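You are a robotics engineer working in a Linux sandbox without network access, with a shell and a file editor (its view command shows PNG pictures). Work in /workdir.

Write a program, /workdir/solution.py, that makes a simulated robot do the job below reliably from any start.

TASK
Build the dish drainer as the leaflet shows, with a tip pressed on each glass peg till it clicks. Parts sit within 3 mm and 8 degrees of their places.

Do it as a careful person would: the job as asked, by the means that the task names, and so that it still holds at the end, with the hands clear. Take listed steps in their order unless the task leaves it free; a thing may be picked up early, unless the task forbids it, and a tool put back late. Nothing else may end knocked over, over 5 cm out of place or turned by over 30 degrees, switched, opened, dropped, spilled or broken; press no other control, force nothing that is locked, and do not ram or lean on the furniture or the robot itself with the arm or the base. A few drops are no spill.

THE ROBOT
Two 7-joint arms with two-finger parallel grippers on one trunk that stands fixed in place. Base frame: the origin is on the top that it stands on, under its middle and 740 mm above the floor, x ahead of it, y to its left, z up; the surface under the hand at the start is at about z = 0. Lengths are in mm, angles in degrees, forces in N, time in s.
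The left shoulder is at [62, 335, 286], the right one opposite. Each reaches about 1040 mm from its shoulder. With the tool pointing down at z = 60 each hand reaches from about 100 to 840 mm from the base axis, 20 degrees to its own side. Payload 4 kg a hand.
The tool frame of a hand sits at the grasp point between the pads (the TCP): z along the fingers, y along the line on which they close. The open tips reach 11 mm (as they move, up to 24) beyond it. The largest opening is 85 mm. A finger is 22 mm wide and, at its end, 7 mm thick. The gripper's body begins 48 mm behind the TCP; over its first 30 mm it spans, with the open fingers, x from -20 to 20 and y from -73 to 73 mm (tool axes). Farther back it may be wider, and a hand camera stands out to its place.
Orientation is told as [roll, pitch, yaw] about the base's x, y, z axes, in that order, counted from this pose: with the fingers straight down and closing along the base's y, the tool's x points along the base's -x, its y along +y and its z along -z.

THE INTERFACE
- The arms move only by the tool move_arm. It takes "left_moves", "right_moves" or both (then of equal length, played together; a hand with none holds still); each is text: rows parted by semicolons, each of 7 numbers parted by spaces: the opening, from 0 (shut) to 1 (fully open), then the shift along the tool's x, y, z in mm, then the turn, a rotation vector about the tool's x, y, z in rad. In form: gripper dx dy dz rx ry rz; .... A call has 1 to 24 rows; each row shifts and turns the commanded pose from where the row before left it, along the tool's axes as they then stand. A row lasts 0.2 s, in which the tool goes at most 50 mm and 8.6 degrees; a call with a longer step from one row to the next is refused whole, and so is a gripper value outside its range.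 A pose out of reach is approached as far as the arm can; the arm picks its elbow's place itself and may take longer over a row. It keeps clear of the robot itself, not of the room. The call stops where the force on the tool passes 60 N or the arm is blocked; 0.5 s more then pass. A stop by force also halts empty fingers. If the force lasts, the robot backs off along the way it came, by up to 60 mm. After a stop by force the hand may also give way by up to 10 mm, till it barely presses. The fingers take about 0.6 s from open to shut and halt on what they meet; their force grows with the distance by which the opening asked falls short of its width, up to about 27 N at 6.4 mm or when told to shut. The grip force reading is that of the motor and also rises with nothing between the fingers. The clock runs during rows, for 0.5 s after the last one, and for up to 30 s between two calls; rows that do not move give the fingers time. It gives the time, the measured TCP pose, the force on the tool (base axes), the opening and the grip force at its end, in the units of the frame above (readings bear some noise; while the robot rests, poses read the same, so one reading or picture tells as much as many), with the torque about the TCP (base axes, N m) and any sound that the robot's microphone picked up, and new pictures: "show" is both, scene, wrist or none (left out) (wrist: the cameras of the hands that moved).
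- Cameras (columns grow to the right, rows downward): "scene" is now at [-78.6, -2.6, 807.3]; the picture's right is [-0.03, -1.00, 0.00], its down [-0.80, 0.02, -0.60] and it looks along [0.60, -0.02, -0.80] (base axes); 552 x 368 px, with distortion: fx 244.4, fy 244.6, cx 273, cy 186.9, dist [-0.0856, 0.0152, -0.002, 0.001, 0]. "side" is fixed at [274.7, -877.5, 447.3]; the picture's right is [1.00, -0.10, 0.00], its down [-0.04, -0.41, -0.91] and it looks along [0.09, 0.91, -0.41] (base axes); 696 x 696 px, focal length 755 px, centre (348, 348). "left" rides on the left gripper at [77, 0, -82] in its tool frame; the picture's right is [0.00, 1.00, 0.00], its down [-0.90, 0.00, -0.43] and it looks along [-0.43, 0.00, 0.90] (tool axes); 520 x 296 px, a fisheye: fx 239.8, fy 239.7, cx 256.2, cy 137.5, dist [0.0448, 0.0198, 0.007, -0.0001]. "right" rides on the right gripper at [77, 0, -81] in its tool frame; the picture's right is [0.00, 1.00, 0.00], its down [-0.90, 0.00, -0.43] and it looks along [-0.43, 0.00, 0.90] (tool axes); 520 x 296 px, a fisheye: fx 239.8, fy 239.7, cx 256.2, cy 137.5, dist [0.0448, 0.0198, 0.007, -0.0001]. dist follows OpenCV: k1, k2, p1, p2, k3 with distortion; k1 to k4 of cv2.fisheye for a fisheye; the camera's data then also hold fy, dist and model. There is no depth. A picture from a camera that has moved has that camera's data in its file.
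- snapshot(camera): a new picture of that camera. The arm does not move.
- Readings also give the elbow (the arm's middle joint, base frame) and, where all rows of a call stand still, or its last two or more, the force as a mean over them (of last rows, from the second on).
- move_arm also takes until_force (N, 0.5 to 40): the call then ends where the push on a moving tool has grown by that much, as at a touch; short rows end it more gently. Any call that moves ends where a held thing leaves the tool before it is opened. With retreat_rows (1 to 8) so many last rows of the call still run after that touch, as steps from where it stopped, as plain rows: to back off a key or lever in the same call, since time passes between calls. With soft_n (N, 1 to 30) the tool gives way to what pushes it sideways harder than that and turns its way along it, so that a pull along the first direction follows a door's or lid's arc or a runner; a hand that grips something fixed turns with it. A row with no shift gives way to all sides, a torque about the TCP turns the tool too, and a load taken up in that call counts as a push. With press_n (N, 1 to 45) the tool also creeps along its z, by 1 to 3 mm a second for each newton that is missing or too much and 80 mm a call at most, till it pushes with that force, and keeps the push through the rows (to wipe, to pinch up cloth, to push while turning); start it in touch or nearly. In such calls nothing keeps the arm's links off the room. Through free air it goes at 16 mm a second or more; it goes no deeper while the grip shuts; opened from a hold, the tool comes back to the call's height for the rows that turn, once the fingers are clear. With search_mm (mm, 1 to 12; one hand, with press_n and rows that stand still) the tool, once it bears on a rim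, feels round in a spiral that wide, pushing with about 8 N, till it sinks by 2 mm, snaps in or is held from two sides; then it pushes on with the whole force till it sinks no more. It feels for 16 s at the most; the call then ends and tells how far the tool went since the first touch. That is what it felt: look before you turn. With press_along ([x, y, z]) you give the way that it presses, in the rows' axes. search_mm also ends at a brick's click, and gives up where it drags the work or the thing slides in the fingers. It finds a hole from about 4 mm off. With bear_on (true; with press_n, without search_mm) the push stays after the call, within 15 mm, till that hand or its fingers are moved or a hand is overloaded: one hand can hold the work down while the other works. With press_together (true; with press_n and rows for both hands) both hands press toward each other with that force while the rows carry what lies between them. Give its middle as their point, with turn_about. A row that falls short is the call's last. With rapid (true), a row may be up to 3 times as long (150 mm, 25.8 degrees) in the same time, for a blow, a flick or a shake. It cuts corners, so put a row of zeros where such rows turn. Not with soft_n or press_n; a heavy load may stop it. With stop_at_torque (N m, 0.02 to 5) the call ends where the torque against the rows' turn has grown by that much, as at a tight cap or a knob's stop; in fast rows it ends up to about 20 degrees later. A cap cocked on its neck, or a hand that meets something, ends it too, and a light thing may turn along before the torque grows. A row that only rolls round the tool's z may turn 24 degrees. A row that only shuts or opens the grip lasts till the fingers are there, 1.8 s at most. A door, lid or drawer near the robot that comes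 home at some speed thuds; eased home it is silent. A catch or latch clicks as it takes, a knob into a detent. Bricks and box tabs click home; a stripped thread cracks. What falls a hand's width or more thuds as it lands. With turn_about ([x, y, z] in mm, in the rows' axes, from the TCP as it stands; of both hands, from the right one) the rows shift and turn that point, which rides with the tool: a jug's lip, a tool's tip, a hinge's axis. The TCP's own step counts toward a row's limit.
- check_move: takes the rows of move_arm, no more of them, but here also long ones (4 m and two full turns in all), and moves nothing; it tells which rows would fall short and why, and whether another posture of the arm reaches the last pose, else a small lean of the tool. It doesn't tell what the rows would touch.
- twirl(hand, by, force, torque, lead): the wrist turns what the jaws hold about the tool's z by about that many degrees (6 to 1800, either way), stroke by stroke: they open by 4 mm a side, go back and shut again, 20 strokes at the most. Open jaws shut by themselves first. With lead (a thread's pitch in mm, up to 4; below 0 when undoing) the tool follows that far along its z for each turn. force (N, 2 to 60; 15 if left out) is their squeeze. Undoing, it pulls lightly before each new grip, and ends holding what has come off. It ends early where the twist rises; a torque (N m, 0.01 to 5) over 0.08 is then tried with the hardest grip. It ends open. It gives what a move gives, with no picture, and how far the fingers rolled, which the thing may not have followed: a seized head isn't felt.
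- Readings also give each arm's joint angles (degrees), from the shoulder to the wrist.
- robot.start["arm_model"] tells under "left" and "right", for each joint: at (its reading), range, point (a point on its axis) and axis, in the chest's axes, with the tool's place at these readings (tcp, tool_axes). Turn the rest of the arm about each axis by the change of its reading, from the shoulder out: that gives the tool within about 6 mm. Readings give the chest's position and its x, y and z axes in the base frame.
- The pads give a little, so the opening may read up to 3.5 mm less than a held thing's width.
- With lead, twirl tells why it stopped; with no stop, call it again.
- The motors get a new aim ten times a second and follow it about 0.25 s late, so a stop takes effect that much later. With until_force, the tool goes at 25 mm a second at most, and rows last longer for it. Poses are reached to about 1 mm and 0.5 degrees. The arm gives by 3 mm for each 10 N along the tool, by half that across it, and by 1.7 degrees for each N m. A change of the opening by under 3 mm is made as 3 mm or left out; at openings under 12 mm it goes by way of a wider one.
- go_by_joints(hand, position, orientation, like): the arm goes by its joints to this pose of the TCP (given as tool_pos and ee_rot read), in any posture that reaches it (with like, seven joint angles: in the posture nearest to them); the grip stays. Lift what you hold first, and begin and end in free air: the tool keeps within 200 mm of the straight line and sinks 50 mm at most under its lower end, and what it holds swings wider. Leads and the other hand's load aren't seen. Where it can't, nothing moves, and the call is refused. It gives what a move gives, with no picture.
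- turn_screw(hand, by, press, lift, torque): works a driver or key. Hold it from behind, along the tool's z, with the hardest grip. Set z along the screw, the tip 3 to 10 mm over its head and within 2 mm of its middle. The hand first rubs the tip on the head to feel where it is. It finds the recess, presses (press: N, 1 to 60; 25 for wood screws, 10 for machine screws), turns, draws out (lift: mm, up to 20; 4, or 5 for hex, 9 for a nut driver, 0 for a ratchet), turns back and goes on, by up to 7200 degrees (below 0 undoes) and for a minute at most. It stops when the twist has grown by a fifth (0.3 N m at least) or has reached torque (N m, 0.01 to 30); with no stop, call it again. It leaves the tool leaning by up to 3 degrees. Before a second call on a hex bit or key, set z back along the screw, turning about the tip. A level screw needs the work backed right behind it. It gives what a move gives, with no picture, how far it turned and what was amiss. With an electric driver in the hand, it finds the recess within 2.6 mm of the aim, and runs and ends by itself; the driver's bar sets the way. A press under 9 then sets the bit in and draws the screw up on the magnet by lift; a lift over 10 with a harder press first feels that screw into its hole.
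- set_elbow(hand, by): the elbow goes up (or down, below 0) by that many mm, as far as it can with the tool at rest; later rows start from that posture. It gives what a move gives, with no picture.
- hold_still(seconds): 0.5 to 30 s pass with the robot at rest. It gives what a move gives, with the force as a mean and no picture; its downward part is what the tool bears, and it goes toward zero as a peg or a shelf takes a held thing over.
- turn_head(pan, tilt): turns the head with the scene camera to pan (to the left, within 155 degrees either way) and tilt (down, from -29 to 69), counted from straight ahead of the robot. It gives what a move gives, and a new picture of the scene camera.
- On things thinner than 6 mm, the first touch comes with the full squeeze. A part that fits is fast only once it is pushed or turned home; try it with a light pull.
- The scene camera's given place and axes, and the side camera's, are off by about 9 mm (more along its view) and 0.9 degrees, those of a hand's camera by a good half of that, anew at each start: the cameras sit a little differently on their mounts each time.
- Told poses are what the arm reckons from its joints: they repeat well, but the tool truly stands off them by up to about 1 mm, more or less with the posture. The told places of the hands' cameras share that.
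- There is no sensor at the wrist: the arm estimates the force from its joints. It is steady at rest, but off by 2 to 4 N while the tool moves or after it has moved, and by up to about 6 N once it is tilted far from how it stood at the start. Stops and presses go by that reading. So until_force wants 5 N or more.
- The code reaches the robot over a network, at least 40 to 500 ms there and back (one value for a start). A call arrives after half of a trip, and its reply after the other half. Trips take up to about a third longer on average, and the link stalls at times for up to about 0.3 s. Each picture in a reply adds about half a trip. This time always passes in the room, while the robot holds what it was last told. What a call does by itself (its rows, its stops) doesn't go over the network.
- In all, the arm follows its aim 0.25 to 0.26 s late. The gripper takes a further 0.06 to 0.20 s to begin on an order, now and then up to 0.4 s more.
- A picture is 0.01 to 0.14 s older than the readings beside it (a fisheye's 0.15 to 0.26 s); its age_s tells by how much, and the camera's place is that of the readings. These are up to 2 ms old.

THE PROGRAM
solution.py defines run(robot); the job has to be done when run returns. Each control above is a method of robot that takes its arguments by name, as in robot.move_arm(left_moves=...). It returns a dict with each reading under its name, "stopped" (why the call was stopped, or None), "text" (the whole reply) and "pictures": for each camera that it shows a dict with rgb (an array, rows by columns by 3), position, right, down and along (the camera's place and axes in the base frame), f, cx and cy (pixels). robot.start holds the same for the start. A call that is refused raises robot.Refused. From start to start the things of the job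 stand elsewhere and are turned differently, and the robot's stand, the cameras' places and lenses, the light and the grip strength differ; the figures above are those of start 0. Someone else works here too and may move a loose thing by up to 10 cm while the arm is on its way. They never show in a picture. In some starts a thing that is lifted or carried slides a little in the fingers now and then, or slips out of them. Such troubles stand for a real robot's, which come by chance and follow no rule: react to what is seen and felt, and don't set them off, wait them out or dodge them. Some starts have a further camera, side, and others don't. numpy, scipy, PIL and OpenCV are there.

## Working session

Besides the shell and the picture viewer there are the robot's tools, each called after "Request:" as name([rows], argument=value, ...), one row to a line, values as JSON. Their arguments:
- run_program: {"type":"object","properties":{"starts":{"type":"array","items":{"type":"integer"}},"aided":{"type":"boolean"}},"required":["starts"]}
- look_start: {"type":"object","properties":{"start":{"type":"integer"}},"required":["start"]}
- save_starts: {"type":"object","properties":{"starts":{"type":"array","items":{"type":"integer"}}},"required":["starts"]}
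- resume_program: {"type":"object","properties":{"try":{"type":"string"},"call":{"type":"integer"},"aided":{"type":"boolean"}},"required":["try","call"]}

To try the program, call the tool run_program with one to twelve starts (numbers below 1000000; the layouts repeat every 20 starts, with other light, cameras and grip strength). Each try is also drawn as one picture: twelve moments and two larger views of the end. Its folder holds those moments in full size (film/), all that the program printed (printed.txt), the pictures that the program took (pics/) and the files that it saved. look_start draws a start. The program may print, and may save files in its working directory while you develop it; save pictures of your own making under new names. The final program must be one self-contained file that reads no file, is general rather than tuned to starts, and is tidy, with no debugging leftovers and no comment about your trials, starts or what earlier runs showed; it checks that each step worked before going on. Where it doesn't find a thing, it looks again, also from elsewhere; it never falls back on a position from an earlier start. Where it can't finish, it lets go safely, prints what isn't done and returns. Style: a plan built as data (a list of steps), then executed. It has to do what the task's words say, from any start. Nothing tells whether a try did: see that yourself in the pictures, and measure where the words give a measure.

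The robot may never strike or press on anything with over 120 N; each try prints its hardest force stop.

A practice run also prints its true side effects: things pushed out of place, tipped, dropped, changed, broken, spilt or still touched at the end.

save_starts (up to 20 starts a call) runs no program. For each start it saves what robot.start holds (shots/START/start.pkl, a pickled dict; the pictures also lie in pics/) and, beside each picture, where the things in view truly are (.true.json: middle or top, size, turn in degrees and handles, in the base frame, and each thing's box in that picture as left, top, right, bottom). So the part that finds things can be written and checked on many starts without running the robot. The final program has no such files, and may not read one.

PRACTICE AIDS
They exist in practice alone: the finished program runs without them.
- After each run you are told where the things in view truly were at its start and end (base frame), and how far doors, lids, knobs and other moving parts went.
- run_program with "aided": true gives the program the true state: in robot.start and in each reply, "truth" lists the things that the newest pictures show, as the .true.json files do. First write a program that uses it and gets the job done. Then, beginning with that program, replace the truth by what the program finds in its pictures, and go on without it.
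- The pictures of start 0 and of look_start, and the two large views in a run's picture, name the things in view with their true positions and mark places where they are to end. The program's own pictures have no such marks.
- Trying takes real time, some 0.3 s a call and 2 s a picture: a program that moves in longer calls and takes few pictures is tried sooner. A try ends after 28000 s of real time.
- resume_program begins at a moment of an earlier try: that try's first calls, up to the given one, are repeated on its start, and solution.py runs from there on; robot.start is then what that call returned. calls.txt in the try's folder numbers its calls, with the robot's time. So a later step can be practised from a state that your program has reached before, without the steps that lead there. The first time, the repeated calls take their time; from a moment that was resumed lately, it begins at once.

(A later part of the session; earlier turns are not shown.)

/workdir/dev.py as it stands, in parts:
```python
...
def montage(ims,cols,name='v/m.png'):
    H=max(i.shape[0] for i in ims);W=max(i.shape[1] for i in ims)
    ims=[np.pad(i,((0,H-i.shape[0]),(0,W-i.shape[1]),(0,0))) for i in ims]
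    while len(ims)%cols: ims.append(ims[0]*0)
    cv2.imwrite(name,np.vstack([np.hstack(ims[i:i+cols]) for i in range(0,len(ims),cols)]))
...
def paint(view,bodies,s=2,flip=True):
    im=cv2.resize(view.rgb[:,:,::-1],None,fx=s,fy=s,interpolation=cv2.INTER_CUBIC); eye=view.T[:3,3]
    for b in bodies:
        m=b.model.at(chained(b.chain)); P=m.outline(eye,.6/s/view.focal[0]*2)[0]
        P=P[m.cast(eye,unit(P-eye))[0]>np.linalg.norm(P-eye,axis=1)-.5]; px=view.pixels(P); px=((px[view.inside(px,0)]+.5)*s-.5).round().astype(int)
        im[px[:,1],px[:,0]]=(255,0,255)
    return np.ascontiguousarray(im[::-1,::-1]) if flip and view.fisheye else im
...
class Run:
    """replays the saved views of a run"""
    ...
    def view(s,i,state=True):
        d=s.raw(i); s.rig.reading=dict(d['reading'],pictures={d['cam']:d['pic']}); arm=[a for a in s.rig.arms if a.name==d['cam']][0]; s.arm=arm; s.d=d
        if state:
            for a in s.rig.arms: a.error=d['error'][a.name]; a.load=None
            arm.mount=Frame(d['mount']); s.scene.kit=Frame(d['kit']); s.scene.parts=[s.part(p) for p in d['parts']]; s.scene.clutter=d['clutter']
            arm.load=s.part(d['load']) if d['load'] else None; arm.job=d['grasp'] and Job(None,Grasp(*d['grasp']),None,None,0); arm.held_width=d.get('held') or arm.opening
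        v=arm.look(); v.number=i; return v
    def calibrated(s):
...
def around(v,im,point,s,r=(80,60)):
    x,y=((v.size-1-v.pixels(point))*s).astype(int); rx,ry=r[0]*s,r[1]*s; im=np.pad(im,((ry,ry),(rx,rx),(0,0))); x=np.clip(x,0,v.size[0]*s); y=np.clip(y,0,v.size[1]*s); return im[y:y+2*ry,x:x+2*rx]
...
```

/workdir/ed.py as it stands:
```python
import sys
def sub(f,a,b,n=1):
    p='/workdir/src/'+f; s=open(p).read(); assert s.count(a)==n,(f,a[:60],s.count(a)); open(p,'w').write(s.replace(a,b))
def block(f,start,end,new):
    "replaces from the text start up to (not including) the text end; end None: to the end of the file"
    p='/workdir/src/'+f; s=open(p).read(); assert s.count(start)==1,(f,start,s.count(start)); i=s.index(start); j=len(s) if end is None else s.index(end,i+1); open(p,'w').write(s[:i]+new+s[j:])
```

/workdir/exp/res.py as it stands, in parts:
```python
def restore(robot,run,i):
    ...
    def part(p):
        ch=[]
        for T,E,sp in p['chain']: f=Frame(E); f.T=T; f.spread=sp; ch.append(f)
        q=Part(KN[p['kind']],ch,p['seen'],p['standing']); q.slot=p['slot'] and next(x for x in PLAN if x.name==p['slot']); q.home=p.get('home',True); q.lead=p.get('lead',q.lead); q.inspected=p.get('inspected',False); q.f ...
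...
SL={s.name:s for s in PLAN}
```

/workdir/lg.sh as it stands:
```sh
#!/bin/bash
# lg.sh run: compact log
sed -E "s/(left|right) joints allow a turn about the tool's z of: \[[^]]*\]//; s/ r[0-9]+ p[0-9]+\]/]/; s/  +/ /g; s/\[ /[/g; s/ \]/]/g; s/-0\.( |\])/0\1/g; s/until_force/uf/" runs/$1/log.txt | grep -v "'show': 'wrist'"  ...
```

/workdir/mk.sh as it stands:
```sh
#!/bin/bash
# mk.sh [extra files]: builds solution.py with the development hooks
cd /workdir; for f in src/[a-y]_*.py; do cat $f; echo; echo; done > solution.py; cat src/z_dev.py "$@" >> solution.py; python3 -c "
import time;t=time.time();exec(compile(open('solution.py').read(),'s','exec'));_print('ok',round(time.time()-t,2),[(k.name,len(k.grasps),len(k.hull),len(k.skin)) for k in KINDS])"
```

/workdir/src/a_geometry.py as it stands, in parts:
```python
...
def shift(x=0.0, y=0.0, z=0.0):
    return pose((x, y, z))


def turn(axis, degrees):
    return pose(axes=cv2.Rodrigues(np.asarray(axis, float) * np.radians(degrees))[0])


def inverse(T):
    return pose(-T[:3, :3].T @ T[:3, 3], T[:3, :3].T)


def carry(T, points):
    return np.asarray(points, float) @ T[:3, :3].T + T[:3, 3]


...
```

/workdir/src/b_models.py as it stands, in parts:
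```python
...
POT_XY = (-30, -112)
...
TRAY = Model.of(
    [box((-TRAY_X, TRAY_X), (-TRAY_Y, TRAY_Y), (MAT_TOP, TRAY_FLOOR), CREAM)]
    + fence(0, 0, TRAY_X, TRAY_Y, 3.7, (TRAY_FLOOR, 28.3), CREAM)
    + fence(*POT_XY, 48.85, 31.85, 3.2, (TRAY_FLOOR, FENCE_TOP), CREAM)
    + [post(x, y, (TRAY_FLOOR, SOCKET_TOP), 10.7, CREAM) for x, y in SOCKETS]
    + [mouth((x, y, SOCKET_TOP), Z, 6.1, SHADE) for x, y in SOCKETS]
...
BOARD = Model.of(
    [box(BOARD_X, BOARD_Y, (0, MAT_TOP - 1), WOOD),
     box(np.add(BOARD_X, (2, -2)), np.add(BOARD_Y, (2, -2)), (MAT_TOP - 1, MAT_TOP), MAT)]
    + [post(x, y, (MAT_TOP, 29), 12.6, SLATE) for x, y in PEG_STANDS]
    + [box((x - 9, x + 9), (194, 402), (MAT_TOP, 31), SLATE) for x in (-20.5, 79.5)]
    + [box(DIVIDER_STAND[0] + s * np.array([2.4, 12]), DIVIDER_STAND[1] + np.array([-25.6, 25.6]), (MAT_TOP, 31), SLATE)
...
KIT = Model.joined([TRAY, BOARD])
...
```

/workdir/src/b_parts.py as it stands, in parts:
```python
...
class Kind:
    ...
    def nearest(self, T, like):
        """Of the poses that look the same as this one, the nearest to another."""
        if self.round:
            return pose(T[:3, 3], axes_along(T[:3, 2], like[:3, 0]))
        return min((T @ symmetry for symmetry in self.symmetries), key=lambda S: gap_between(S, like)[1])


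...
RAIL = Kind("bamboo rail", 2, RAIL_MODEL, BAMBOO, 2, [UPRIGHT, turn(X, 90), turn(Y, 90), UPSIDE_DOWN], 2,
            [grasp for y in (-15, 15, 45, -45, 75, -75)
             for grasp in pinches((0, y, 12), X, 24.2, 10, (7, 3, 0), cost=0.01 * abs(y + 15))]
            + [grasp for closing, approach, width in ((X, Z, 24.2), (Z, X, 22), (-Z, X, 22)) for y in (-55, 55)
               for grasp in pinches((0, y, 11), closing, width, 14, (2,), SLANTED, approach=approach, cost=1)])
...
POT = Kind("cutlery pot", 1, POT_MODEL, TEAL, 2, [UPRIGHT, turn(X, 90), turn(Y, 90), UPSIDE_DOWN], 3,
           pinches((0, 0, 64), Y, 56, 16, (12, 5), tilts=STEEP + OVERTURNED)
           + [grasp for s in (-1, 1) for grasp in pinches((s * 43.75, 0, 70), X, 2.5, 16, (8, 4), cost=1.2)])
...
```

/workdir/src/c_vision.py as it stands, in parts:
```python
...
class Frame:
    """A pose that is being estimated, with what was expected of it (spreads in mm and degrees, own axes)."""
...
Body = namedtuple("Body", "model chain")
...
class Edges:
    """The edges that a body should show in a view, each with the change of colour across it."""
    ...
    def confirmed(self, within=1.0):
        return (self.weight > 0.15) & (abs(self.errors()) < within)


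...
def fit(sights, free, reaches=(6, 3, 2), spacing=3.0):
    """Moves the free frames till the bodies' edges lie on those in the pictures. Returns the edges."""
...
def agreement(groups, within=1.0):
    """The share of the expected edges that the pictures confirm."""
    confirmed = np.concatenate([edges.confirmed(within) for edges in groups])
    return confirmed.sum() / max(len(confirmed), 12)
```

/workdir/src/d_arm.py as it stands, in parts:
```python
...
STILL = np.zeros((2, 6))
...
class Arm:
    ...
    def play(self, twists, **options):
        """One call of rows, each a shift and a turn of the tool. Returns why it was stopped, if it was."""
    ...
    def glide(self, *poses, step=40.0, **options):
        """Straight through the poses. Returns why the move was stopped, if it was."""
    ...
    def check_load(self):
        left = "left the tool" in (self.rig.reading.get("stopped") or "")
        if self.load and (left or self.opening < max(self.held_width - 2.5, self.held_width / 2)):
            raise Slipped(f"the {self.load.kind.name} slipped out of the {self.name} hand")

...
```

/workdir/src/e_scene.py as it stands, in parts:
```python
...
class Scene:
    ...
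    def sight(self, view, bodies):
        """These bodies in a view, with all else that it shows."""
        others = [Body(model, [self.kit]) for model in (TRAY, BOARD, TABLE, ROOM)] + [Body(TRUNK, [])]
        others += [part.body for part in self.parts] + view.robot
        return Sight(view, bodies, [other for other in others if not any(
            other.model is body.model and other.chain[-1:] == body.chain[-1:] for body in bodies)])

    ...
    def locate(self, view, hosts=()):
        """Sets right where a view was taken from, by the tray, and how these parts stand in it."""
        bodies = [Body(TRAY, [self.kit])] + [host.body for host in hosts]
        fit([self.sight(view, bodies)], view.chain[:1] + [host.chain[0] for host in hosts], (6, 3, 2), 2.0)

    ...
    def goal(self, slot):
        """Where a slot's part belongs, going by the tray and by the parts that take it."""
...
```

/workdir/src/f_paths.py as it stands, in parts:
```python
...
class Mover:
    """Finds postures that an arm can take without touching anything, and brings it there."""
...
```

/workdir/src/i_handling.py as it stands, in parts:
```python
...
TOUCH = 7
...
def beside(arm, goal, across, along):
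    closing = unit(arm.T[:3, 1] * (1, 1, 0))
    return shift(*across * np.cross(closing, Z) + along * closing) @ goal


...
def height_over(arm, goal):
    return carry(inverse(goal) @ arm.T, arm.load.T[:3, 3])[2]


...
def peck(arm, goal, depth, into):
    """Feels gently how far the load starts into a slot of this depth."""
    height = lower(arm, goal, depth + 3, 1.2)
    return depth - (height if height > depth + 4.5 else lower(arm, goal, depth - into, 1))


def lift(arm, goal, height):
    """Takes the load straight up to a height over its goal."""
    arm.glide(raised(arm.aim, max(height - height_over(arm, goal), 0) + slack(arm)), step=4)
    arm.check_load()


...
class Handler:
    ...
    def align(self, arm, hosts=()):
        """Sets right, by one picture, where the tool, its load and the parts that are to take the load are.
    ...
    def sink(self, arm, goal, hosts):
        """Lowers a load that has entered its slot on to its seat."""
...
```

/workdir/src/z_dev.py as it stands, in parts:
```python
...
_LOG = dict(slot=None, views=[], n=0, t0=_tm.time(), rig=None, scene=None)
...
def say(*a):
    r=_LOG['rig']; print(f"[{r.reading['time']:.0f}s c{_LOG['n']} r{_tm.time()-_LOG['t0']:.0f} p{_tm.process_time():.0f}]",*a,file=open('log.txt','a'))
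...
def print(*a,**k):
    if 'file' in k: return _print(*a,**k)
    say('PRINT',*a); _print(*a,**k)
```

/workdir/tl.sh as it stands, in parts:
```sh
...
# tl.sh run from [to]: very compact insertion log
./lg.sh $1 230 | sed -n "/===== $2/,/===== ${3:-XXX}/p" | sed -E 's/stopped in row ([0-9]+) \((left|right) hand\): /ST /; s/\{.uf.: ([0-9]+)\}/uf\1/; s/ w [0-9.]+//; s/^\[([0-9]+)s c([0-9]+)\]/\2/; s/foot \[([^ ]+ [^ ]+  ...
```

```bash
cd /workdir && export OMP_NUM_THREADS=1 OPENBLAS_NUM_THREADS=1; cat > t31.py <<'E'
from dev import *
for run,views in (('012_start22',(53,54,55,56,58,67,68)),('012_start28',(54,55,56,57,68,69)),('012_start21',(50,51,52,56)),('012_start25',(52,53))):
    R=Run(run); print(run)
    for i in views:
        out=[]
        for variant in (0,1,2):
            v=R.view(i); sc=R.scene; told=R.arm.told
            if variant: v.chain[0]=Frame(R.arm.T,1.0,0.08); 
            for b in v.robot:
                if b.chain: b.chain[0]=v.chain[0]
            bodies=[Body(TRAY,[sc.kit])]
            if variant==2: bodies+=[Body(BOARD,[sc.kit])]+[p.body for p in sc.parts if p.slot and p.kind is RAIL]
            g=fit([sc.sight(v,bodies)],v.chain[:1],(6,3,2),2.0)
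            P=g[0].local; f=(abs(P[:,0]-POT_XY[0])<50)&(abs(P[:,1]-POT_XY[1])<33); 
            out.append(f"{(v.chain[0].T-told)[:3,3].round(1)} n{[len(e.local) for e in g]} a{agreement(g[:1]):.2f} fence{g[0].confirmed()[f].mean():.2f}")
        print(i,*out,sep=' | ')
E
python3 t31.py
```

```text
012_start22
53 | [-1.   0.6  0.8] n[363] a0.73 fence0.75 | [-0.9  0.9  1.3] n[362] a0.73 fence0.73 | [0.8 0.3 0.3] n[361, 406, 318, 111] a0.59 fence0.15
54 | [-1.1  0.9  0.8] n[338] a0.79 fence0.73 | [-1.1  1.   0.9] n[344] a0.78 fence0.72 | [0.6 0.5 0.4] n[338, 398, 307, 126] a0.61 fence0.16
55 | [-1.1  0.9  1. ] n[321] a0.79 fence0.71 | [-1.1  1.   1.1] n[320] a0.78 fence0.71 | [0.7 0.4 0.5] n[337, 396, 306, 120] a0.58 fence0.20
56 | [-1.1  1.2  1. ] n[315] a0.79 fence0.64 | [-1.   1.2  1.1] n[315] a0.80 fence0.65 | [0.8 0.6 0.3] n[304, 406, 296, 126] a0.59 fence0.09
58 | [-1.2  1.2  0.9] n[329] a0.78 fence0.66 | [-1.2  1.2  0.9] n[329] a0.78 fence0.66 | [0.6 0.5 0.1] n[321, 388, 307, 119] a0.60 fence0.14
67 | [-1.4  1.2  0.8] n[348] a0.80 fence0.74 | [-1.6  1.5  1.1] n[347] a0.80 fence0.76 | [0.5 0.7 0.3] n[342, 394, 315, 133] a0.60 fence0.20
68 | [-1.6  1.3  0.8] n[325] a0.82 fence0.76 | [-1.6  1.3  0.8] n[325] a0.83 fence0.80 | [0.8 0.4 0.2] n[336, 394, 303, 125] a0.57 fence0.12
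012_start28
54 | [ 0.2  0.  -0.3] n[276] a0.58 fence0.23 | [ 0.1  0.2 -0.1] n[275] a0.57 fence0.22 | [0.8 0.4 0.3] n[275, 422, 299, 120] a0.57 fence0.21
55 | [ 0.1 -0.  -0.1] n[284] a0.55 fence0.18 | [-0.1  0.1 -0. ] n[283] a0.56 fence0.19 | [0.3 0.1 0.1] n[290, 397, 316, 125] a0.57 fence0.18
56 | [ 0.6 -0.2 -0.2] n[317] a0.59 fence0.17 | [ 0.7 -0.2 -0.2] n[314] a0.59 fence0.19 | [0.8 0.1 0.2] n[326, 394, 316, 124] a0.59 fence0.17
57 | [ 0.3  0.2 -0.4] n[235] a0.59 fence0.18 | [ 0.2  0.2 -0.4] n[233] a0.59 fence0.18 | [0.4 0.5 0.1] n[234, 392, 314, 128] a0.58 fence0.17
68 | [-2.   0.7  0.1] n[264] a0.76 fence0.65 | [-2.   0.8  0.1] n[265] a0.75 fence0.64 | [0.4 0.3 0.1] n[257, 426, 328, 116] a0.55 fence0.13
69 | [-2.   1.   0.1] n[328] a0.68 fence0.64 | [-2.   1.1  0.1] n[331] a0.69 fence0.65 | [0.3 0.4 0.2] n[348, 418, 320, 125] a0.57 fence0.30
012_start21
50 | [-0.8  0.8  0.4] n[328] a0.66 fence0.58 | [-0.9  1.   0.7] n[327] a0.68 fence0.59 | [0.7 0.5 0.1] n[323, 371, 242, 128] a0.54 fence0.08
51 | [-1.2  1.1  0.6] n[355] a0.70 fence0.67 | [-1.2  1.2  0.7] n[348] a0.71 fence0.67 | [0.5 0.6 0.1] n[363, 359, 293, 126] a0.55 fence0.26
52 | [-1.5  1.1  0.4] n[324] a0.78 fence0.72 | [-1.6  1.   0.3] n[324] a0.77 fence0.71 | [0.5 0.6 0.2] n[323, 350, 306, 131] a0.57 fence0.19
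56 | [-1.6  1.4  0.7] n[331] a0.73 fence0.64 | [-1.6  1.4  0.8] n[331] a0.74 fence0.65 | [0.2 0.6 0.1] n[331, 354, 317, 131] a0.58 fence0.15
012_start25
52 | [ 0.5 -0.1 -0.3] n[491] a0.63 fence0.23 | [ 0.5 -0.2 -0.2] n[491] a0.63 fence0.23 | [0.8 0.3 0.1] n[486, 494, 338, 146] a0.64 fence0.21
53 | [ 0.3 -0.1  0.1] n[462] a0.63 fence0.22 | [ 0.3 -0.   0.2] n[461] a0.62 fence0.22 | [0.8 0.1 0.3] n[464, 486, 331, 113] a0.61 fence0.18
```

```bash
cd /workdir && export OMP_NUM_THREADS=1 OPENBLAS_NUM_THREADS=1; cat > t32.py <<'E'
from dev import *
import re,collections
old=Edges.search
def search(s,reach):
    old(s,reach)
    if MODE:
        grey=abs(s.change@np.ones(3))/3**.5>0.96
        if MODE==1: s.weight=s.weight*np.where(grey,0.25,1)
Edges.search=search
res=collections.defaultdict(list)
for run in ('012_start22','012_start28','012_start21','012_start25','012_start31','012_start34','012_start20'):
    R=Run(run); cur=None; todo=[]
    for l in open(R.run+'/log.txt'):
        m=re.search(r'===== (\w+)',l)
        if m: cur=m[1]; n=0
        m=re.search(r'align (\d+)',l)
        if m:
            n+=1
            if n==2 and len([t for t in todo if t[0]==cur])<2: todo.append((cur,int(m[1])))
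    for kind,i in todo:
        out=[]
        for variant in (0,1,2):
            MODE=variant==2
            v=R.view(i); sc=R.scene; told=R.arm.told
            bodies=[Body(TRAY,[sc.kit])]
            if variant: bodies+=[Body(BOARD,[sc.kit])]+[p.body for p in sc.parts if p.slot and p.kind is RAIL]
            g=fit([sc.sight(v,bodies)],v.chain[:1],(6,3,2),2.0)
            out.append((v.chain[0].T-told)[:3,3])
        res[kind].append((run[-2:],i,out))
for k,v in res.items():
    print(k)
    for r,i,o in v: print('  ',r,i,o[0].round(1),(o[1]-o[0]).round(1),(o[2]-o[0]).round(1))
E
python3 t32.py
```

```text
rail
   22 14 [ 1.1  0.8 -0.3] [ 0.3 -0.  -0. ] [0.3 0.1 0.1]
   22 22 [ 1.3  0.7 -0.4] [ 0.  -0.1  0.4] [-0.  -0.1  0.4]
   28 13 [1.2 0.6 0.5] [ 0.4 -0.  -0.1] [ 0.4  0.  -0. ]
   28 18 [ 1.1  0.5 -0.5] [0.1 0.2 1.1] [0.1 0.2 1.1]
   21 14 [0.7 0.8 0.5] [ 0.4 -0.  -0. ] [ 0.4 -0.  -0. ]
   21 19 [ 1.1  0.7 -0.1] [-0.1  0.1  0.9] [-0.   0.1  0.9]
   25 15 [-0.5  1.3 -0. ] [0.3 0.  0. ] [0.3 0.2 0.1]
   25 22 [-0.1  0.6 -0.5] [-0.1  0.3  0.4] [-0.1  0.3  0.5]
hoop
   22 26 [ 1.6  1.3 -0.1] [ 0.2 -0.3  0. ] [ 0.2 -0.3  0. ]
   22 30 [ 1.5  1.1 -0.2] [ 0.4 -0.2  0.1] [ 0.4 -0.2  0.2]
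   28 24 [0.7 1.  0.7] [ 0.3 -0.1  0.1] [ 0.3 -0.1 -0. ]
   28 30 [1.1 0.9 0.4] [ 0.3 -0.1  0.1] [ 0.3 -0.1  0.1]
   21 23 [1.  0.8 0.6] [ 0.2 -0.2  0.1] [ 0.3 -0.1  0. ]
   21 27 [1.1 0.8 0.6] [ 0.5 -0.   0.2] [ 0.6 -0.   0.1]
   25 27 [0.3 0.2 0.1] [ 0.2 -0.1  0.1] [ 0.3 -0.2  0.1]
   25 31 [0.4 0.2 0.1] [ 0.3 -0.1  0.1] [ 0.3 -0.2  0.2]
pot
   22 54 [-1.1  0.9  0.8] [ 1.6 -0.4 -0.4] [ 1.4 -0.4 -0.6]
   28 55 [ 0.1 -0.  -0.1] [0.1 0.1 0.2] [0.  0.1 0. ]
   21 51 [-1.2  1.1  0.6] [ 1.7 -0.4 -0.5] [ 1.7 -0.5 -0.4]
   25 53 [ 0.3 -0.1  0.1] [0.5 0.2 0.2] [0.5 0.1 0.3]
divider
   21 62 [0.9 0.9 1. ] [ 0.1 -0.1  0.5] [0.1 0.  0.4]
   25 57 [-0.8  1.2  0.2] [ 0.3 -0.1  0.4] [0.4 0.1 0.4]
peg
   31 11 [-0.3 -0.7 -0.4] [-0.3  0.1 -0.5] [-0.5  0.1 -0.4]
   31 15 [-0.5 -0.6 -0.5] [-0.2 -0.1 -0.2] [-0.4 -0.1 -0.1]
   34 16 [ 0.4  0.2 -0.1] [-0.2 -0.  -0.3] [-0.3  0.  -0.2]
   34 20 [ 0.4 -0.1 -0.1] [ 0.2  0.3 -0.3] [ 0.1  0.3 -0.1]
   20 12 [ 0.2 -0.7 -0.6] [ 0.2  0.  -0. ] [ 0.1  0.1 -0.1]
   20 16 [ 0.1 -0.5 -0.3] [ 0.2  0.  -0.1] [ 0.1 -0.  -0.1]
tip
   31 34 [ 0.3 -0.2 -0.3] [-0.1  0.2 -0.7] [-0.3  1.3 -0.5]
   31 40 [-0.5 -0.8 -0.3] [ 0.1  0.4 -0.4] [-0.   0.4 -0.3]
   34 38 [ 0.   0.3 -0.2] [ 0.1  0.  -0.3] [-0.2 -0.   0.1]
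   34 45 [ 0.3 -0.2  0.3] [ 0.5  0.3 -0.3] [ 0.3  0.2 -0. ]
   20 35 [ 0.9 -0.2 -0.6] [ 0.3 -0.1 -0.1] [ 0.3  2.7 -0. ]
   20 41 [-0.   0.   0.1] [ 0.3  0.1 -0.4] [ 0.4  0.3 -0.4]
```

```bash
cd /workdir && python3 - <<'E'
from ed import *
sub('e_scene.py','''        """Sets right where a view was taken from, by the tray, and how these parts stand in it."""
        bodies = [Body(TRAY, [self.kit])] + [host.body for host in hosts]
''','''        """Sets right where a view was taken from, by the tray and what is fixed round it, and how these parts stand."""
        rails = [part for part in self.parts if part.home and part.kind is RAIL and part not in hosts]
        bodies = [Body(TRAY, [self.kit]), Body(BOARD, [self.kit])] + [part.body for part in (*hosts, *rails)]
''')
E
cat > exp/e8.py <<'E'
def run(robot):
    rig,sc,arm=restore(robot,'012_start28',55); mv=Mover(rig,sc); h=Handler(rig,sc,mv); slot=SL['pot']; _LOG['slot']=slot
    for off in [(0,0),(1.5,1.5),(-1.5,1),(1,-2),(-2,-2),(0,2.5),(2.5,0)]:
        h.align(arm); g=beside(arm,sc.goal(slot),*off); say('OFFSET',off)
        if peck(arm,g,slot.depth,6)<2:
            arm.play(STILL,press_n=9,search_mm=4)
            say(rig.reading['text'].split('since the first touch')[-1][:40].replace('\n',' '))
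            h.align(arm)
        lift(arm,g,slot.depth+6)
E
./mk.sh exp/res.py exp/e8.py
```

```text
ok 1.15 [('glass peg', 25, 120, 8), ('peg tip', 55, 68, 10), ('bamboo rail', 135, 304, 88), ('plate hoop', 26, 360, 40), ('cutlery pot', 42, 1404, 70), ('pot divider', 43, 156, 23)]
```

Request:
resume_program(try="012_start28", call=256, aided=true)

```text
start 28: the program ran to its end; ended at 721 s after 40 calls; force stops 0; side effects: drainer pot is still touched; picture: runs/013_start28/film.png
truly, at the start (base frame, mm): bamboo rail middle [143.0, 153.0, 17.0], turned -140.0 degrees; bamboo rail middle [292.0, 258.0, 22.0], turned -90.0 degrees; plate hoop middle [415.0, 342.0, 60.0], turned -90.0 degrees; plate hoop middle [415.0, 308.0, 60.0], turned -90.0 degrees; plate hoop middle [415.0, 274.0, 60.0], turned -90.0 degrees; plate hoop middle [415.0, 240.0, 60.0], turned -90.0 degrees; plate hoop middle [415.0, 206.0, 60.0], turned -90.0 degrees; plate hoop middle [415.0, 172.0, 60.0], turned -90.0 degrees; glass peg middle [463.0, -240.0, 60.0], turned -90.0 degrees; glass peg middle [463.0, -287.0, 60.0], turned -90.0 degrees; glass peg middle [463.0, -334.0, 60.0], turned -90.0 degrees; glass peg middle [463.0, -381.0, 60.0], turned -90.0 degrees; glass peg middle [463.0, -428.0, 60.0], turned -90.0 degrees; cutlery pot middle [358.0, -275.0, 50.0], turned -90.0 degrees; pot divider middle [358.0, -385.0, 58.0], turned -90.0 degrees; peg tip middle [183.0, -59.0, 10.0], turned 176.0 degrees
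truly, at the end (base frame, mm): bamboo rail middle [306.0, 3.0, 32.0], turned -90.0 degrees; bamboo rail middle [406.0, 2.0, 32.0], turned -90.0 degrees; plate hoop middle [356.0, 81.0, 70.0], turned -91.0 degrees; plate hoop middle [356.0, 50.0, 70.0], turned -91.0 degrees; plate hoop middle [356.0, 16.0, 70.0], turned -91.0 degrees; plate hoop middle [356.0, -13.0, 70.0], turned -90.0 degrees; plate hoop middle [355.0, -44.0, 70.0], turned -90.0 degrees; plate hoop middle [355.0, -77.0, 70.0], turned -91.0 degrees; glass peg middle [463.0, -240.0, 60.0], turned -90.0 degrees; glass peg middle [463.0, -287.0, 60.0], turned -90.0 degrees; glass peg middle [463.0, -334.0, 60.0], turned -90.0 degrees; glass peg middle [463.0, -381.0, 60.0], turned -90.0 degrees; glass peg middle [463.0, -428.0, 60.0], turned -90.0 degrees; cutlery pot middle [346.0, -154.0, 77.0], turned -90.0 degrees; pot divider middle [358.0, -385.0, 58.0], turned -90.0 degrees; peg tip middle [183.0, -59.0, 10.0], turned 176.0 degrees
```

```bash
cd /workdir && ./lg.sh 013_start28 260 | sed -E 's/load \[[^]]*\]//; s/ w [0-9.]+//'; grep -A22 "^--- .*search_mm" runs/013_start28/replies.txt | grep -v "^left_\|^right_\|^chest\|^head\|joints allow\|^truth" | cut -c1-250 | head -12
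```

```text
[556s c1] align 0  tool [0.3 -0.4 -0.4] ok 0.82 TRUE[-0.6 0.1 0.4]
[556s c1] OFFSET (0, 0)
[559s c2] mv 4 {'uf': 7} foot [0.2 -0.2 15.5 -0.1 -0.2 0.2] F [-0.2 -2.2 -2.4]
[562s c3] mv 9 {'uf': 7} foot [0.2 0.1 7. -0.1 -0.2 0.2] F [0.6 -1.9 -0.9]
[563s c4] mv 4 {} foot [0.4 -0.6 19.9 -0.2 -0.2 0.2] F [0. -0.8 -2.2]
[564s c5] align 1  tool [0.1 -0.2 0.7] ok 0.81 TRUE[-1. 0. 0.8]
[564s c5] OFFSET (1.5, 1.5)
[571s c6] mv 4 {'uf': 7} foot [-2.2 -1.3 16. -0.1 -0.2 0.2] F [1. -0.8 -0.1]
[573s c7] mv 9 {'uf': 7} foot [-1.6 -2.2 13.9 -0.4 -0.1 0.1] F [0.5 -1.4 1.5] stopped in row 8 (left hand): F
[588s c8] mv 2 {'press_n': 9, 'search_mm': 4} foot [-3.5 -0.5 0.1 -0.2 0.6 -0.5] F [0.7 -0.2 -0.3] the left tool went since the first touch: [-1.0, 1.4, -14.0] stopped in row 2 (left hand): it sank and bears again, or is held from two sides
[588s c8] : [-1.0, 1.4, -14.0] chest position: [-0
[588s c9] align 2  tool [0.4 -0.6 0.2] ok 0.79 TRUE[-1.1 0.2 0.3]
[595s c10] mv 5 {} foot [-3.8 -0.3 19.8 -0.6 0.1 -0.5] F [0.4 -1.9 0.2]
[596s c11] align 3  tool [0.4 -0.3 0.] ok 0.82 TRUE[-1.4 0.7 0.4]
[596s c11] OFFSET (-1.5, 1)
[600s c12] mv 6 {'uf': 7} foot [2.6 -1.2 15.6 0.2 0 -0.1] F [-0.9 -2.2 -1.5]
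[602s c13] mv 9 {'uf': 7} foot [2.2 -1.7 14.4 -0.1 0.1 -0.2] F [-1.3 -2.8 -0.9] stopped in row 7 (left hand): F
[619s c14] mv 2 {'press_n': 9, 'search_mm': 4} foot [12.2 0.9 11.7 -0.7 -3.7 -0.3] F [-0.7 -5.4 8.9] the left tool went since the first touch: [4.6, 3.8, -2.6]
[619s c14] : [4.6, 3.8, -2.6] chest position: [-0.1
[620s c15] align 4  tool [0.3 -0.2 -0.5] ok 0.86 TRUE[-1.8 0.7 0.5]
[624s c16] mv 3 {} foot [13.2 1.2 15.3 -1.4 -4. -0.3] F [0.4 -7.7 -2.1]
[625s c17] align 5  tool [0.2 0.2 -0.1] ok 0.84 TRUE[-1.3 1.1 0.8]
[625s c17] OFFSET (1, -2)
[629s c18] mv 8 {'uf': 7} foot [0.4 7.5 17.4 1.3 0.1 0.1] F [0.1 -2. -0.4]
[631s c19] mv 11 {'uf': 7} foot [0. 3.6 14.8 0.4 -0.2 -0.3] F [1.5 -1.3 -0.9] stopped in row 9 (left hand): F
[649s c20] mv 2 {'press_n': 9, 'search_mm': 4} foot [-1. 8. 14.8 0.3 0.8 -0.3] F [-8. -2.3 5.3] the left tool went since the first touch: [0.2, 4.5, 0.0]
[649s c20] : [0.2, 4.5, 0.0] chest position: [-0.1,
[650s c21] align 6  tool [-0.7 0.2 0.5] ok 0.79 TRUE[-0.3 0.9 0.9]
[654s c22] mv 2 {} foot [-1.1 9.2 15. 0.4 1.2 0.] F [-6.6 -2.7 -1.3]
[655s c23] align 7  tool [-0.7 0.3 0.1] ok 0.80 TRUE[0 -0.2 0.5]
[655s c23] OFFSET (-2, -2)
[658s c24] mv 6 {'uf': 7} foot [9. 4.1 17.7 0. -1.2 0.8] F [0.9 -3.2 -1.3]
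[661s c25] mv 12 {'uf': 7} foot [4.9 2.2 14.1 0.1 -0.2 0.2] F [-0.8 -2.8 0.9] stopped in row 10 (left hand): F
[678s c26] mv 2 {'press_n': 9, 'search_mm': 4} foot [0.9 0.1 13.2 -0.6 -1.1 0.7] F [0.2 -5.7 7.1] the left tool went since the first touch: [-6.4, -1.6, -1.0]
[678s c26] : [-6.4, -1.6, -1.0] chest position: [-0
[679s c27] align 8  tool [0. -0.2 0.4] ok 0.81 TRUE[0. 0.5 0.4]
[682s c28] mv 3 {} foot [-0.2 4.8 14.4 -0.4 -0.7 1.7] F [-0.5 -2.9 -1.2]
[683s c29] align 9  tool [-0.3 0.6 -0.4] ok 0.79 TRUE[-0.9 -0.5 0.5]
[683s c29] OFFSET (0, 2.5)
[687s c30] mv 7 {'uf': 7} foot [-0.7 -3.4 16.4 -0.4 0.1 0.1] F [1. -1. -1.2]
[690s c31] mv 10 {'uf': 7} foot [0. -3.7 14.3 -0.2 -0.2 0.] F [-0.5 -1.8 0.3] stopped in row 9 (left hand): F
[700s c32] mv 2 {'press_n': 9, 'search_mm': 4} foot [0 -0.7 0.9 -0.5 0.6 0.1] F [-0.6 -0.5 -1.1] the left tool went since the first touch: [1.2, 3.4, -13.4] stopped in row 2 (left hand): it sank and bears again, or is held from two sides
[700s c32] : [1.2, 3.4, -13.4] chest position: [-0.
[701s c33] align 10  tool [0.6 0.2 -0.1] ok 0.82 TRUE[-1.2 -0.4 0.4]
[704s c34] mv 5 {} foot [-0.3 -0.7 19.1 -0.4 1. 0] F [-1.6 0.4 -0.6]
[705s c35] align 11  tool [0 -0.1 0.3] ok 0.80 TRUE[-1.2 0.1 0.6]
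[705s c35] OFFSET (2.5, 0)
[709s c36] mv 4 {'uf': 7} foot [-1.7 -0.2 16.4 -0.1 -0.1 0] F [1.9 -2. -1.2]
[711s c37] mv 10 {'uf': 7} foot [-2.3 -0.6 14.1 -0.2 0.4 -0.1] F [0.3 -1.3 0.] stopped in row 8 (left hand): F
[718s c38] mv 2 {'press_n': 9, 'search_mm': 4} foot [-9.6 -4.3 14.4 -0.6 -0.2 -0.4] F [0. -2.7 5.6] the left tool went since the first touch: [-7.9, -3.3, 0.2]
[718s c38] : [-7.9, -3.3, 0.2] chest position: [-0.
[719s c39] align 12  tool [-0.1 -0.2 0.4] ok 0.80 TRUE[-0.5 0.7 0.4]
[721s c40] mv 2 {} foot [-9.7 -1.4 17. 0.2 0. -0.4] F [-0.6 -1.3 -0.8]
--- 8 move_arm {'left_moves': '0.00000 0.00000 0.00000 0.00000 0.00000 0.00000 0.00000; 0.0..', 'press_n': 9, 'search_mm': 4}
time: 587.5
the left tool went since the first touch: [-1.0, 1.4, -14.0]
--
--- 14 move_arm {'left_moves': '0.00000 0.00000 0.00000 0.00000 0.00000 0.00000 0.00000; 0.0..', 'press_n': 9, 'search_mm': 4}
time: 619.2
the left tool went since the first touch: [4.6, 3.8, -2.6]
--
--- 20 move_arm {'left_moves': '0.00000 0.00000 0.00000 0.00000 0.00000 0.00000 0.00000; 0.0..', 'press_n': 9, 'search_mm': 4}
time: 648.6
the left tool went since the first touch: [0.2, 4.5, 0.0]
--
```

```bash
cd /workdir && export OMP_NUM_THREADS=1 OPENBLAS_NUM_THREADS=1; cat > t30.py <<'E'
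from dev import *
ims=[]
for run,i in (('012_start28',1),('012_start28',3),('012_start31',19)):
    R=Run(run); v=R.view(i)
    if i<8:
        R.calibrated(); v=R.view(i,False)
    R.scene.locate(v)
    for bare in (1,0):
        bodies=[] if bare else [Body(KIT,[R.scene.kit])]
        p=carry(R.scene.kit.T,(POT_XY[0],POT_XY[1],30))
        ims.append(np.ascontiguousarray(around(v,paint(v,bodies,5),p,5,(85,60))))
montage(ims,2)
E
python3 t30.py
```

```text
(no output)
```

View /workdir/v/m.png

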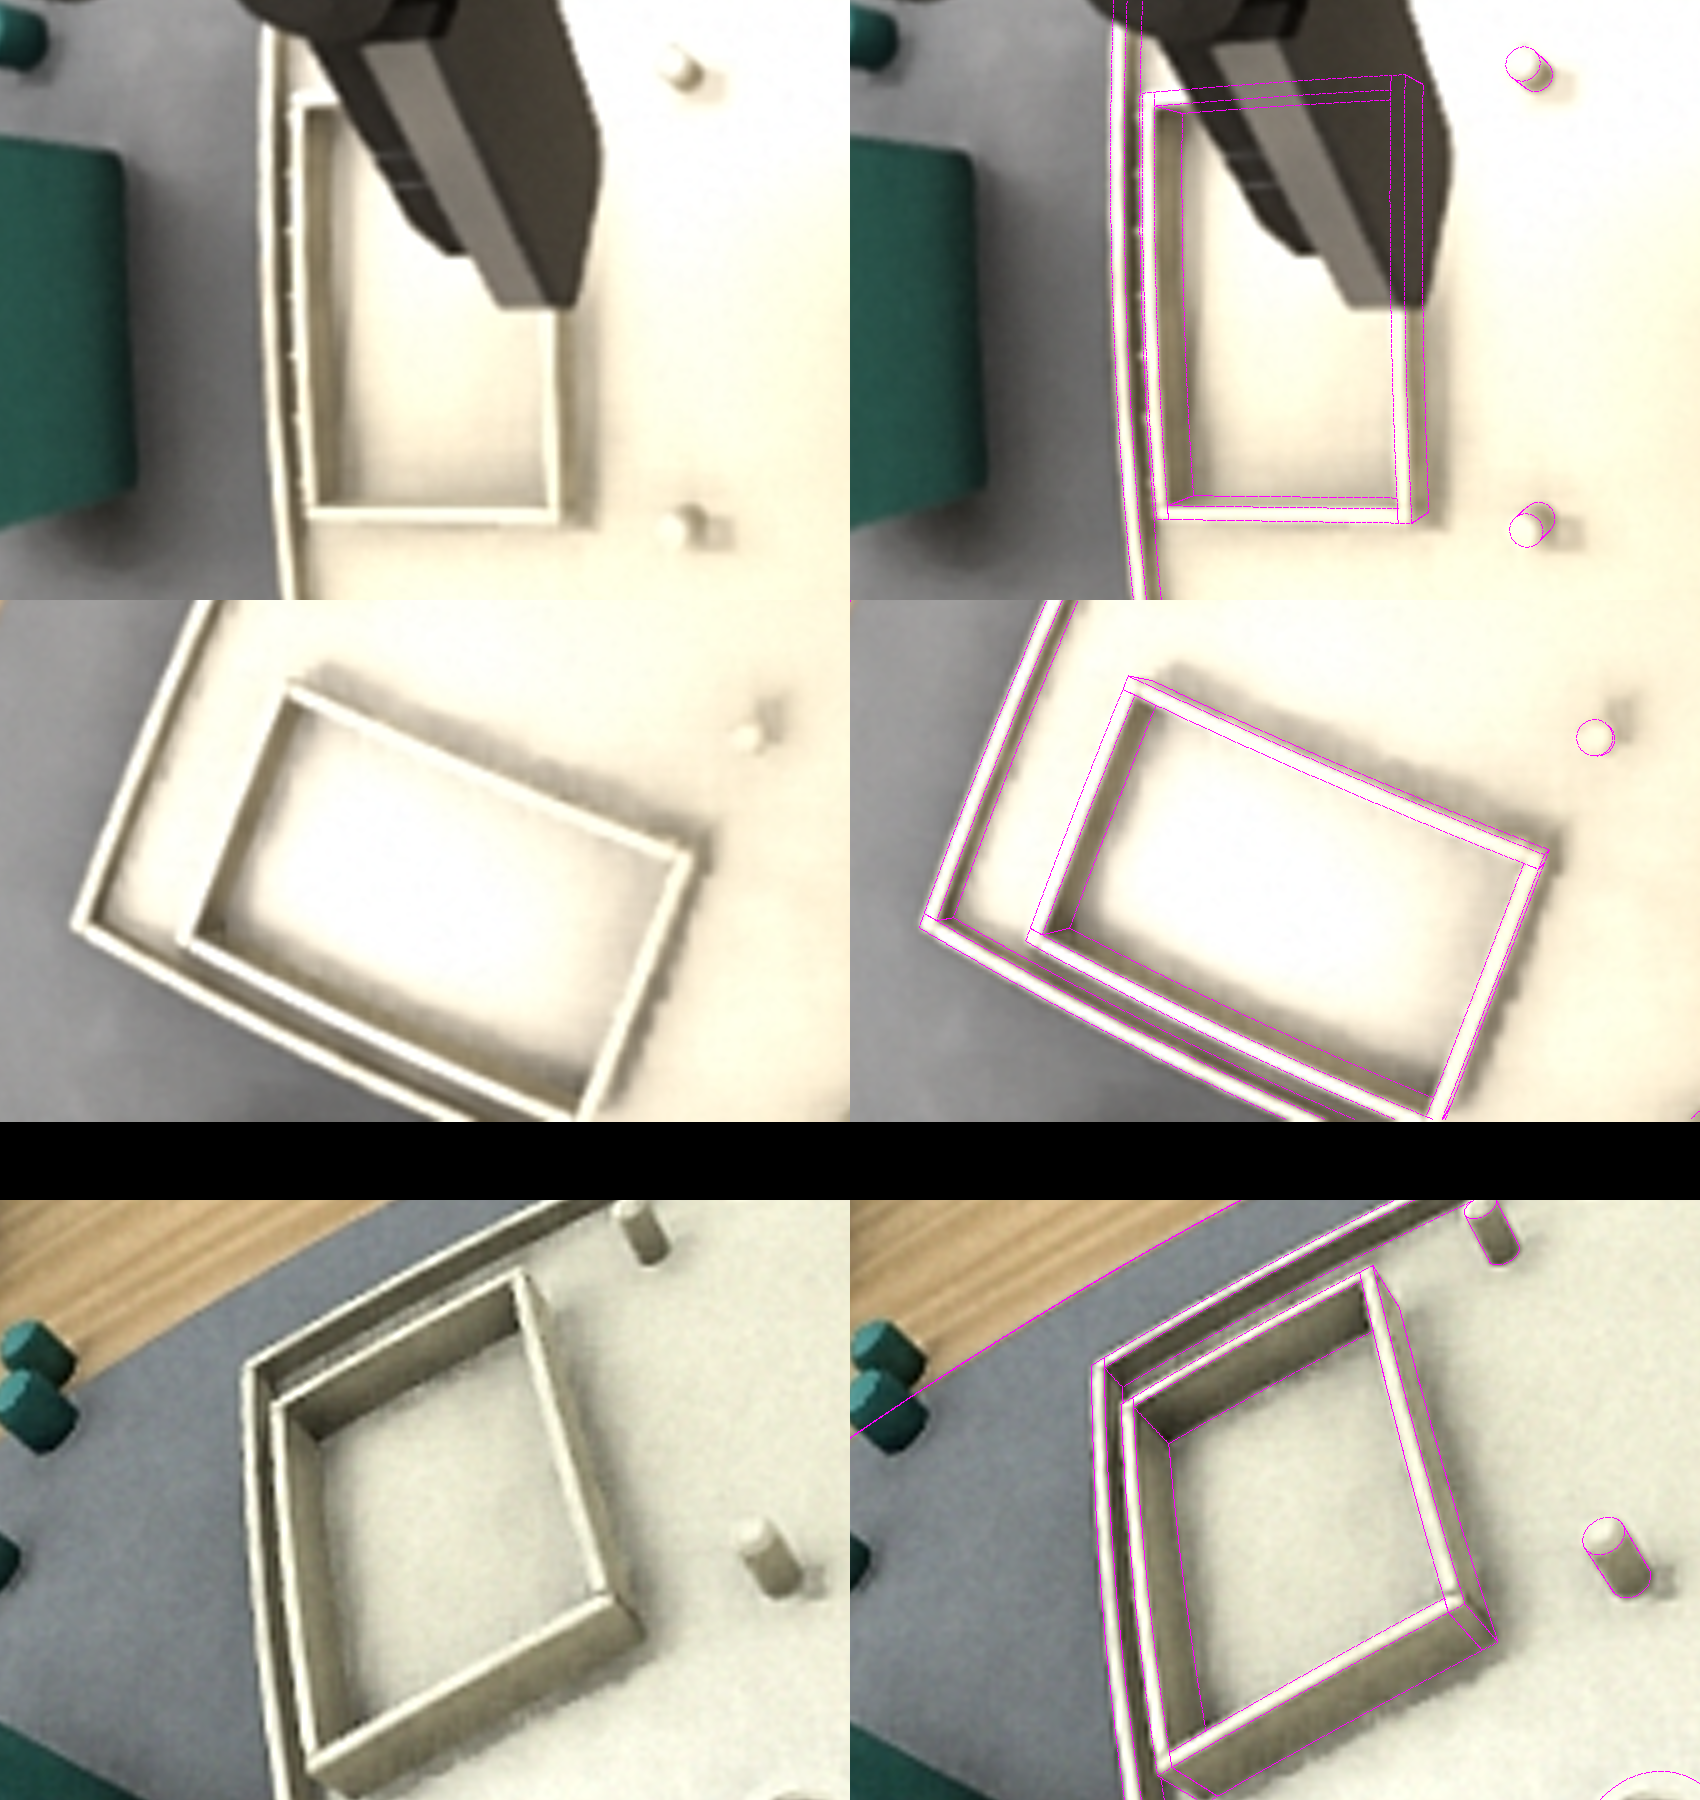

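```bash
cd /workdir && python3 - <<'E'
from ed import *
sub('i_handling.py','''def lift(arm, goal, height):''','''def hook(arm, goal, depth, into):
    """Dips one corner of the pot into its fence, draws it into the fence's corner and rights it there.
    Returns how far it then is in."""
    def tool(aside, height, lean):
        corner = POT.hull.min(0)
        T = goal @ shift(*corner + (aside, aside, height)) @ turn(X, 6 * lean) @ turn(Y, -4 * lean) @ shift(*-corner)
        return POT.nearest(T, arm.aim @ arm.load.T) @ inverse(arm.load.T)

    arm.glide(tool(3, depth + 4, 1), step=4)
    if not arm.glide(tool(3, depth - 3.5, 1), step=1.5, until_force=TOUCH):
        arm.glide(tool(-1.5, depth - 3.5, 1), tool(-1.5, depth - 3.5, 0.5), tool(-1.5, depth - 3.5, 0), step=1.5)
        arm.glide(tool(-1, depth - into - 2, 0), step=1, until_force=TOUCH)
    arm.check_load()
    return depth - height_over(arm, goal) - 2.5


def lift(arm, goal, height):''')
E
cat > exp/e8.py <<'E'
def run(robot):
    rig,sc,arm=restore(robot,'012_start28',55); mv=Mover(rig,sc); h=Handler(rig,sc,mv); slot=SL['pot']; _LOG['slot']=slot
    for off in [(0,0),(1.3,1.3),(-1.3,1.3),(1.3,-1.3),(-1.3,-1.3),(0,2),(2,0),(0,-2),(-2,0)]:
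        h.align(arm); g=beside(arm,sc.goal(slot),*off); say('OFFSET',off)
        r=hook(arm,g,slot.depth,6); say('IN',r, r>2 and h.sink(arm,g,[])); h.align(arm)
        lift(arm,g,slot.depth+6)
E
./mk.sh exp/res.py exp/e8.py; ./lg.sh 012_start27 200 | sed -n '/===== rail 1/,$p' | head -16; python3 -c "
import cv2
im=cv2.imread('runs/012_start27/film.png'); print(im.shape)"; ls runs/012_start27/film
```

```text
ok 0.75 [('glass peg', 25, 120, 8), ('peg tip', 55, 68, 10), ('bamboo rail', 135, 304, 88), ('plate hoop', 26, 360, 40), ('cutlery pot', 42, 1404, 70), ('pot divider', 43, 156, 23)]
[158s c42] ===== rail 1
[170s c46] view 16 (9.3s) -rail[195.7, 384.7, 22.3] tilt0 yaw6 d188 L0.19; -rail[246.8, 433.7, 22.2] tilt0 yaw1 d201 L0.19; +rail[195.7, 384.7, 22.3] tilt0 yaw6 d188 L0.09; +rail[246.8, 433.7, 22.2] t
[189s c50] view 17 (3.8s)
[193s c51] job 0.8s rail[195.8, 385.0, 22.1] tilt0 yaw6 d187 L1.23 None
[193s c51] job 0.9s rail[246.9, 434.1, 22.2] tilt0 yaw1 d201 L0.43 None
[193s c51] job 1.0s rail[195.8, 385.0, 22.1] tilt0 yaw6 d187 L1.23 None
[193s c51] job 0.6s rail[195.8, 385.0, 22.1] tilt0 yaw6 d187 L1.23 None
[193s c51] job 0.8s rail[246.9, 434.1, 22.2] tilt0 yaw1 d201 L0.43 None
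[193s c51] job 0.5s rail[246.9, 434.1, 22.2] tilt0 yaw1 d201 L0.43 None
[193s c51] PRINT rail 1: no hand gets at a bamboo rail
[227s c59] view 18 (4.1s)
[236s c63] view 19 (3.1s) -rail[245.8, 433.3, 22.3] tilt1 yaw1 d176 L0.00; +rail[245.8, 433.3, 22.3] tilt1 yaw1 d175 L0.25;
[240s c64] job 1.2s rail[194.7, 383.9, 22.3] tilt1 yaw6 d202 L0.61 None
[246s c68] view 20 (2.6s)
[250s c69] job 0.6s rail[194.7, 383.9, 22.3] tilt1 yaw6 d202 L0.61 None
[250s c69] job 0.8s rail[245.9, 433.2, 22.4] tilt1 yaw1 d201 L0.38 None
(1000, 1280, 3)
00_0s.png
01_36s.png
02_72s.png
03_143s.png
04_211s.png
05_282s.png
06_422s.png
07_545s.png
08_651s.png
09_702s.png
10_746s.png
11_816s.png
```

Request:
resume_program(try="012_start28", call=256, aided=true)

```text
start 28: the program ran to its end; ended at 728 s after 69 calls; force stops 0; side effects: drainer pot is still touched; picture: runs/014_start28/film.png
truly, at the start (base frame, mm): bamboo rail middle [143.0, 153.0, 17.0], turned -140.0 degrees; bamboo rail middle [292.0, 258.0, 22.0], turned -90.0 degrees; plate hoop middle [415.0, 342.0, 60.0], turned -90.0 degrees; plate hoop middle [415.0, 308.0, 60.0], turned -90.0 degrees; plate hoop middle [415.0, 274.0, 60.0], turned -90.0 degrees; plate hoop middle [415.0, 240.0, 60.0], turned -90.0 degrees; plate hoop middle [415.0, 206.0, 60.0], turned -90.0 degrees; plate hoop middle [415.0, 172.0, 60.0], turned -90.0 degrees; glass peg middle [463.0, -240.0, 60.0], turned -90.0 degrees; glass peg middle [463.0, -287.0, 60.0], turned -90.0 degrees; glass peg middle [463.0, -334.0, 60.0], turned -90.0 degrees; glass peg middle [463.0, -381.0, 60.0], turned -90.0 degrees; glass peg middle [463.0, -428.0, 60.0], turned -90.0 degrees; cutlery pot middle [358.0, -275.0, 50.0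], turned -90.0 degrees; pot divider middle [358.0, -385.0, 58.0], turned -90.0 degrees; peg tip middle [183.0, -59.0, 10.0], turned 176.0 degrees
truly, at the end (base frame, mm): bamboo rail middle [305.0, 2.0, 32.0], turned -91.0 degrees; bamboo rail middle [405.0, 0.0, 32.0], turned -90.0 degrees; plate hoop middle [355.0, 78.0, 70.0], turned -91.0 degrees; plate hoop middle [355.0, 47.0, 70.0], turned -91.0 degrees; plate hoop middle [354.0, 15.0, 70.0], turned -91.0 degrees; plate hoop middle [354.0, -14.0, 70.0], turned -91.0 degrees; plate hoop middle [354.0, -46.0, 70.0], turned -91.0 degrees; plate hoop middle [354.0, -78.0, 70.0], turned -91.0 degrees; glass peg middle [463.0, -240.0, 60.0], turned -90.0 degrees; glass peg middle [463.0, -287.0, 60.0], turned -90.0 degrees; glass peg middle [463.0, -334.0, 60.0], turned -90.0 degrees; glass peg middle [463.0, -381.0, 60.0], turned -90.0 degrees; glass peg middle [463.0, -428.0, 60.0], turned -90.0 degrees; cutlery pot middle [355.0, -155.0, 78.0], turned -90.0 degrees; pot divider middle [358.0, -385.0, 58.0], turned -90.0 degrees; peg tip middle [183.0, -59.0, 10.0], turned 176.0 degrees
```

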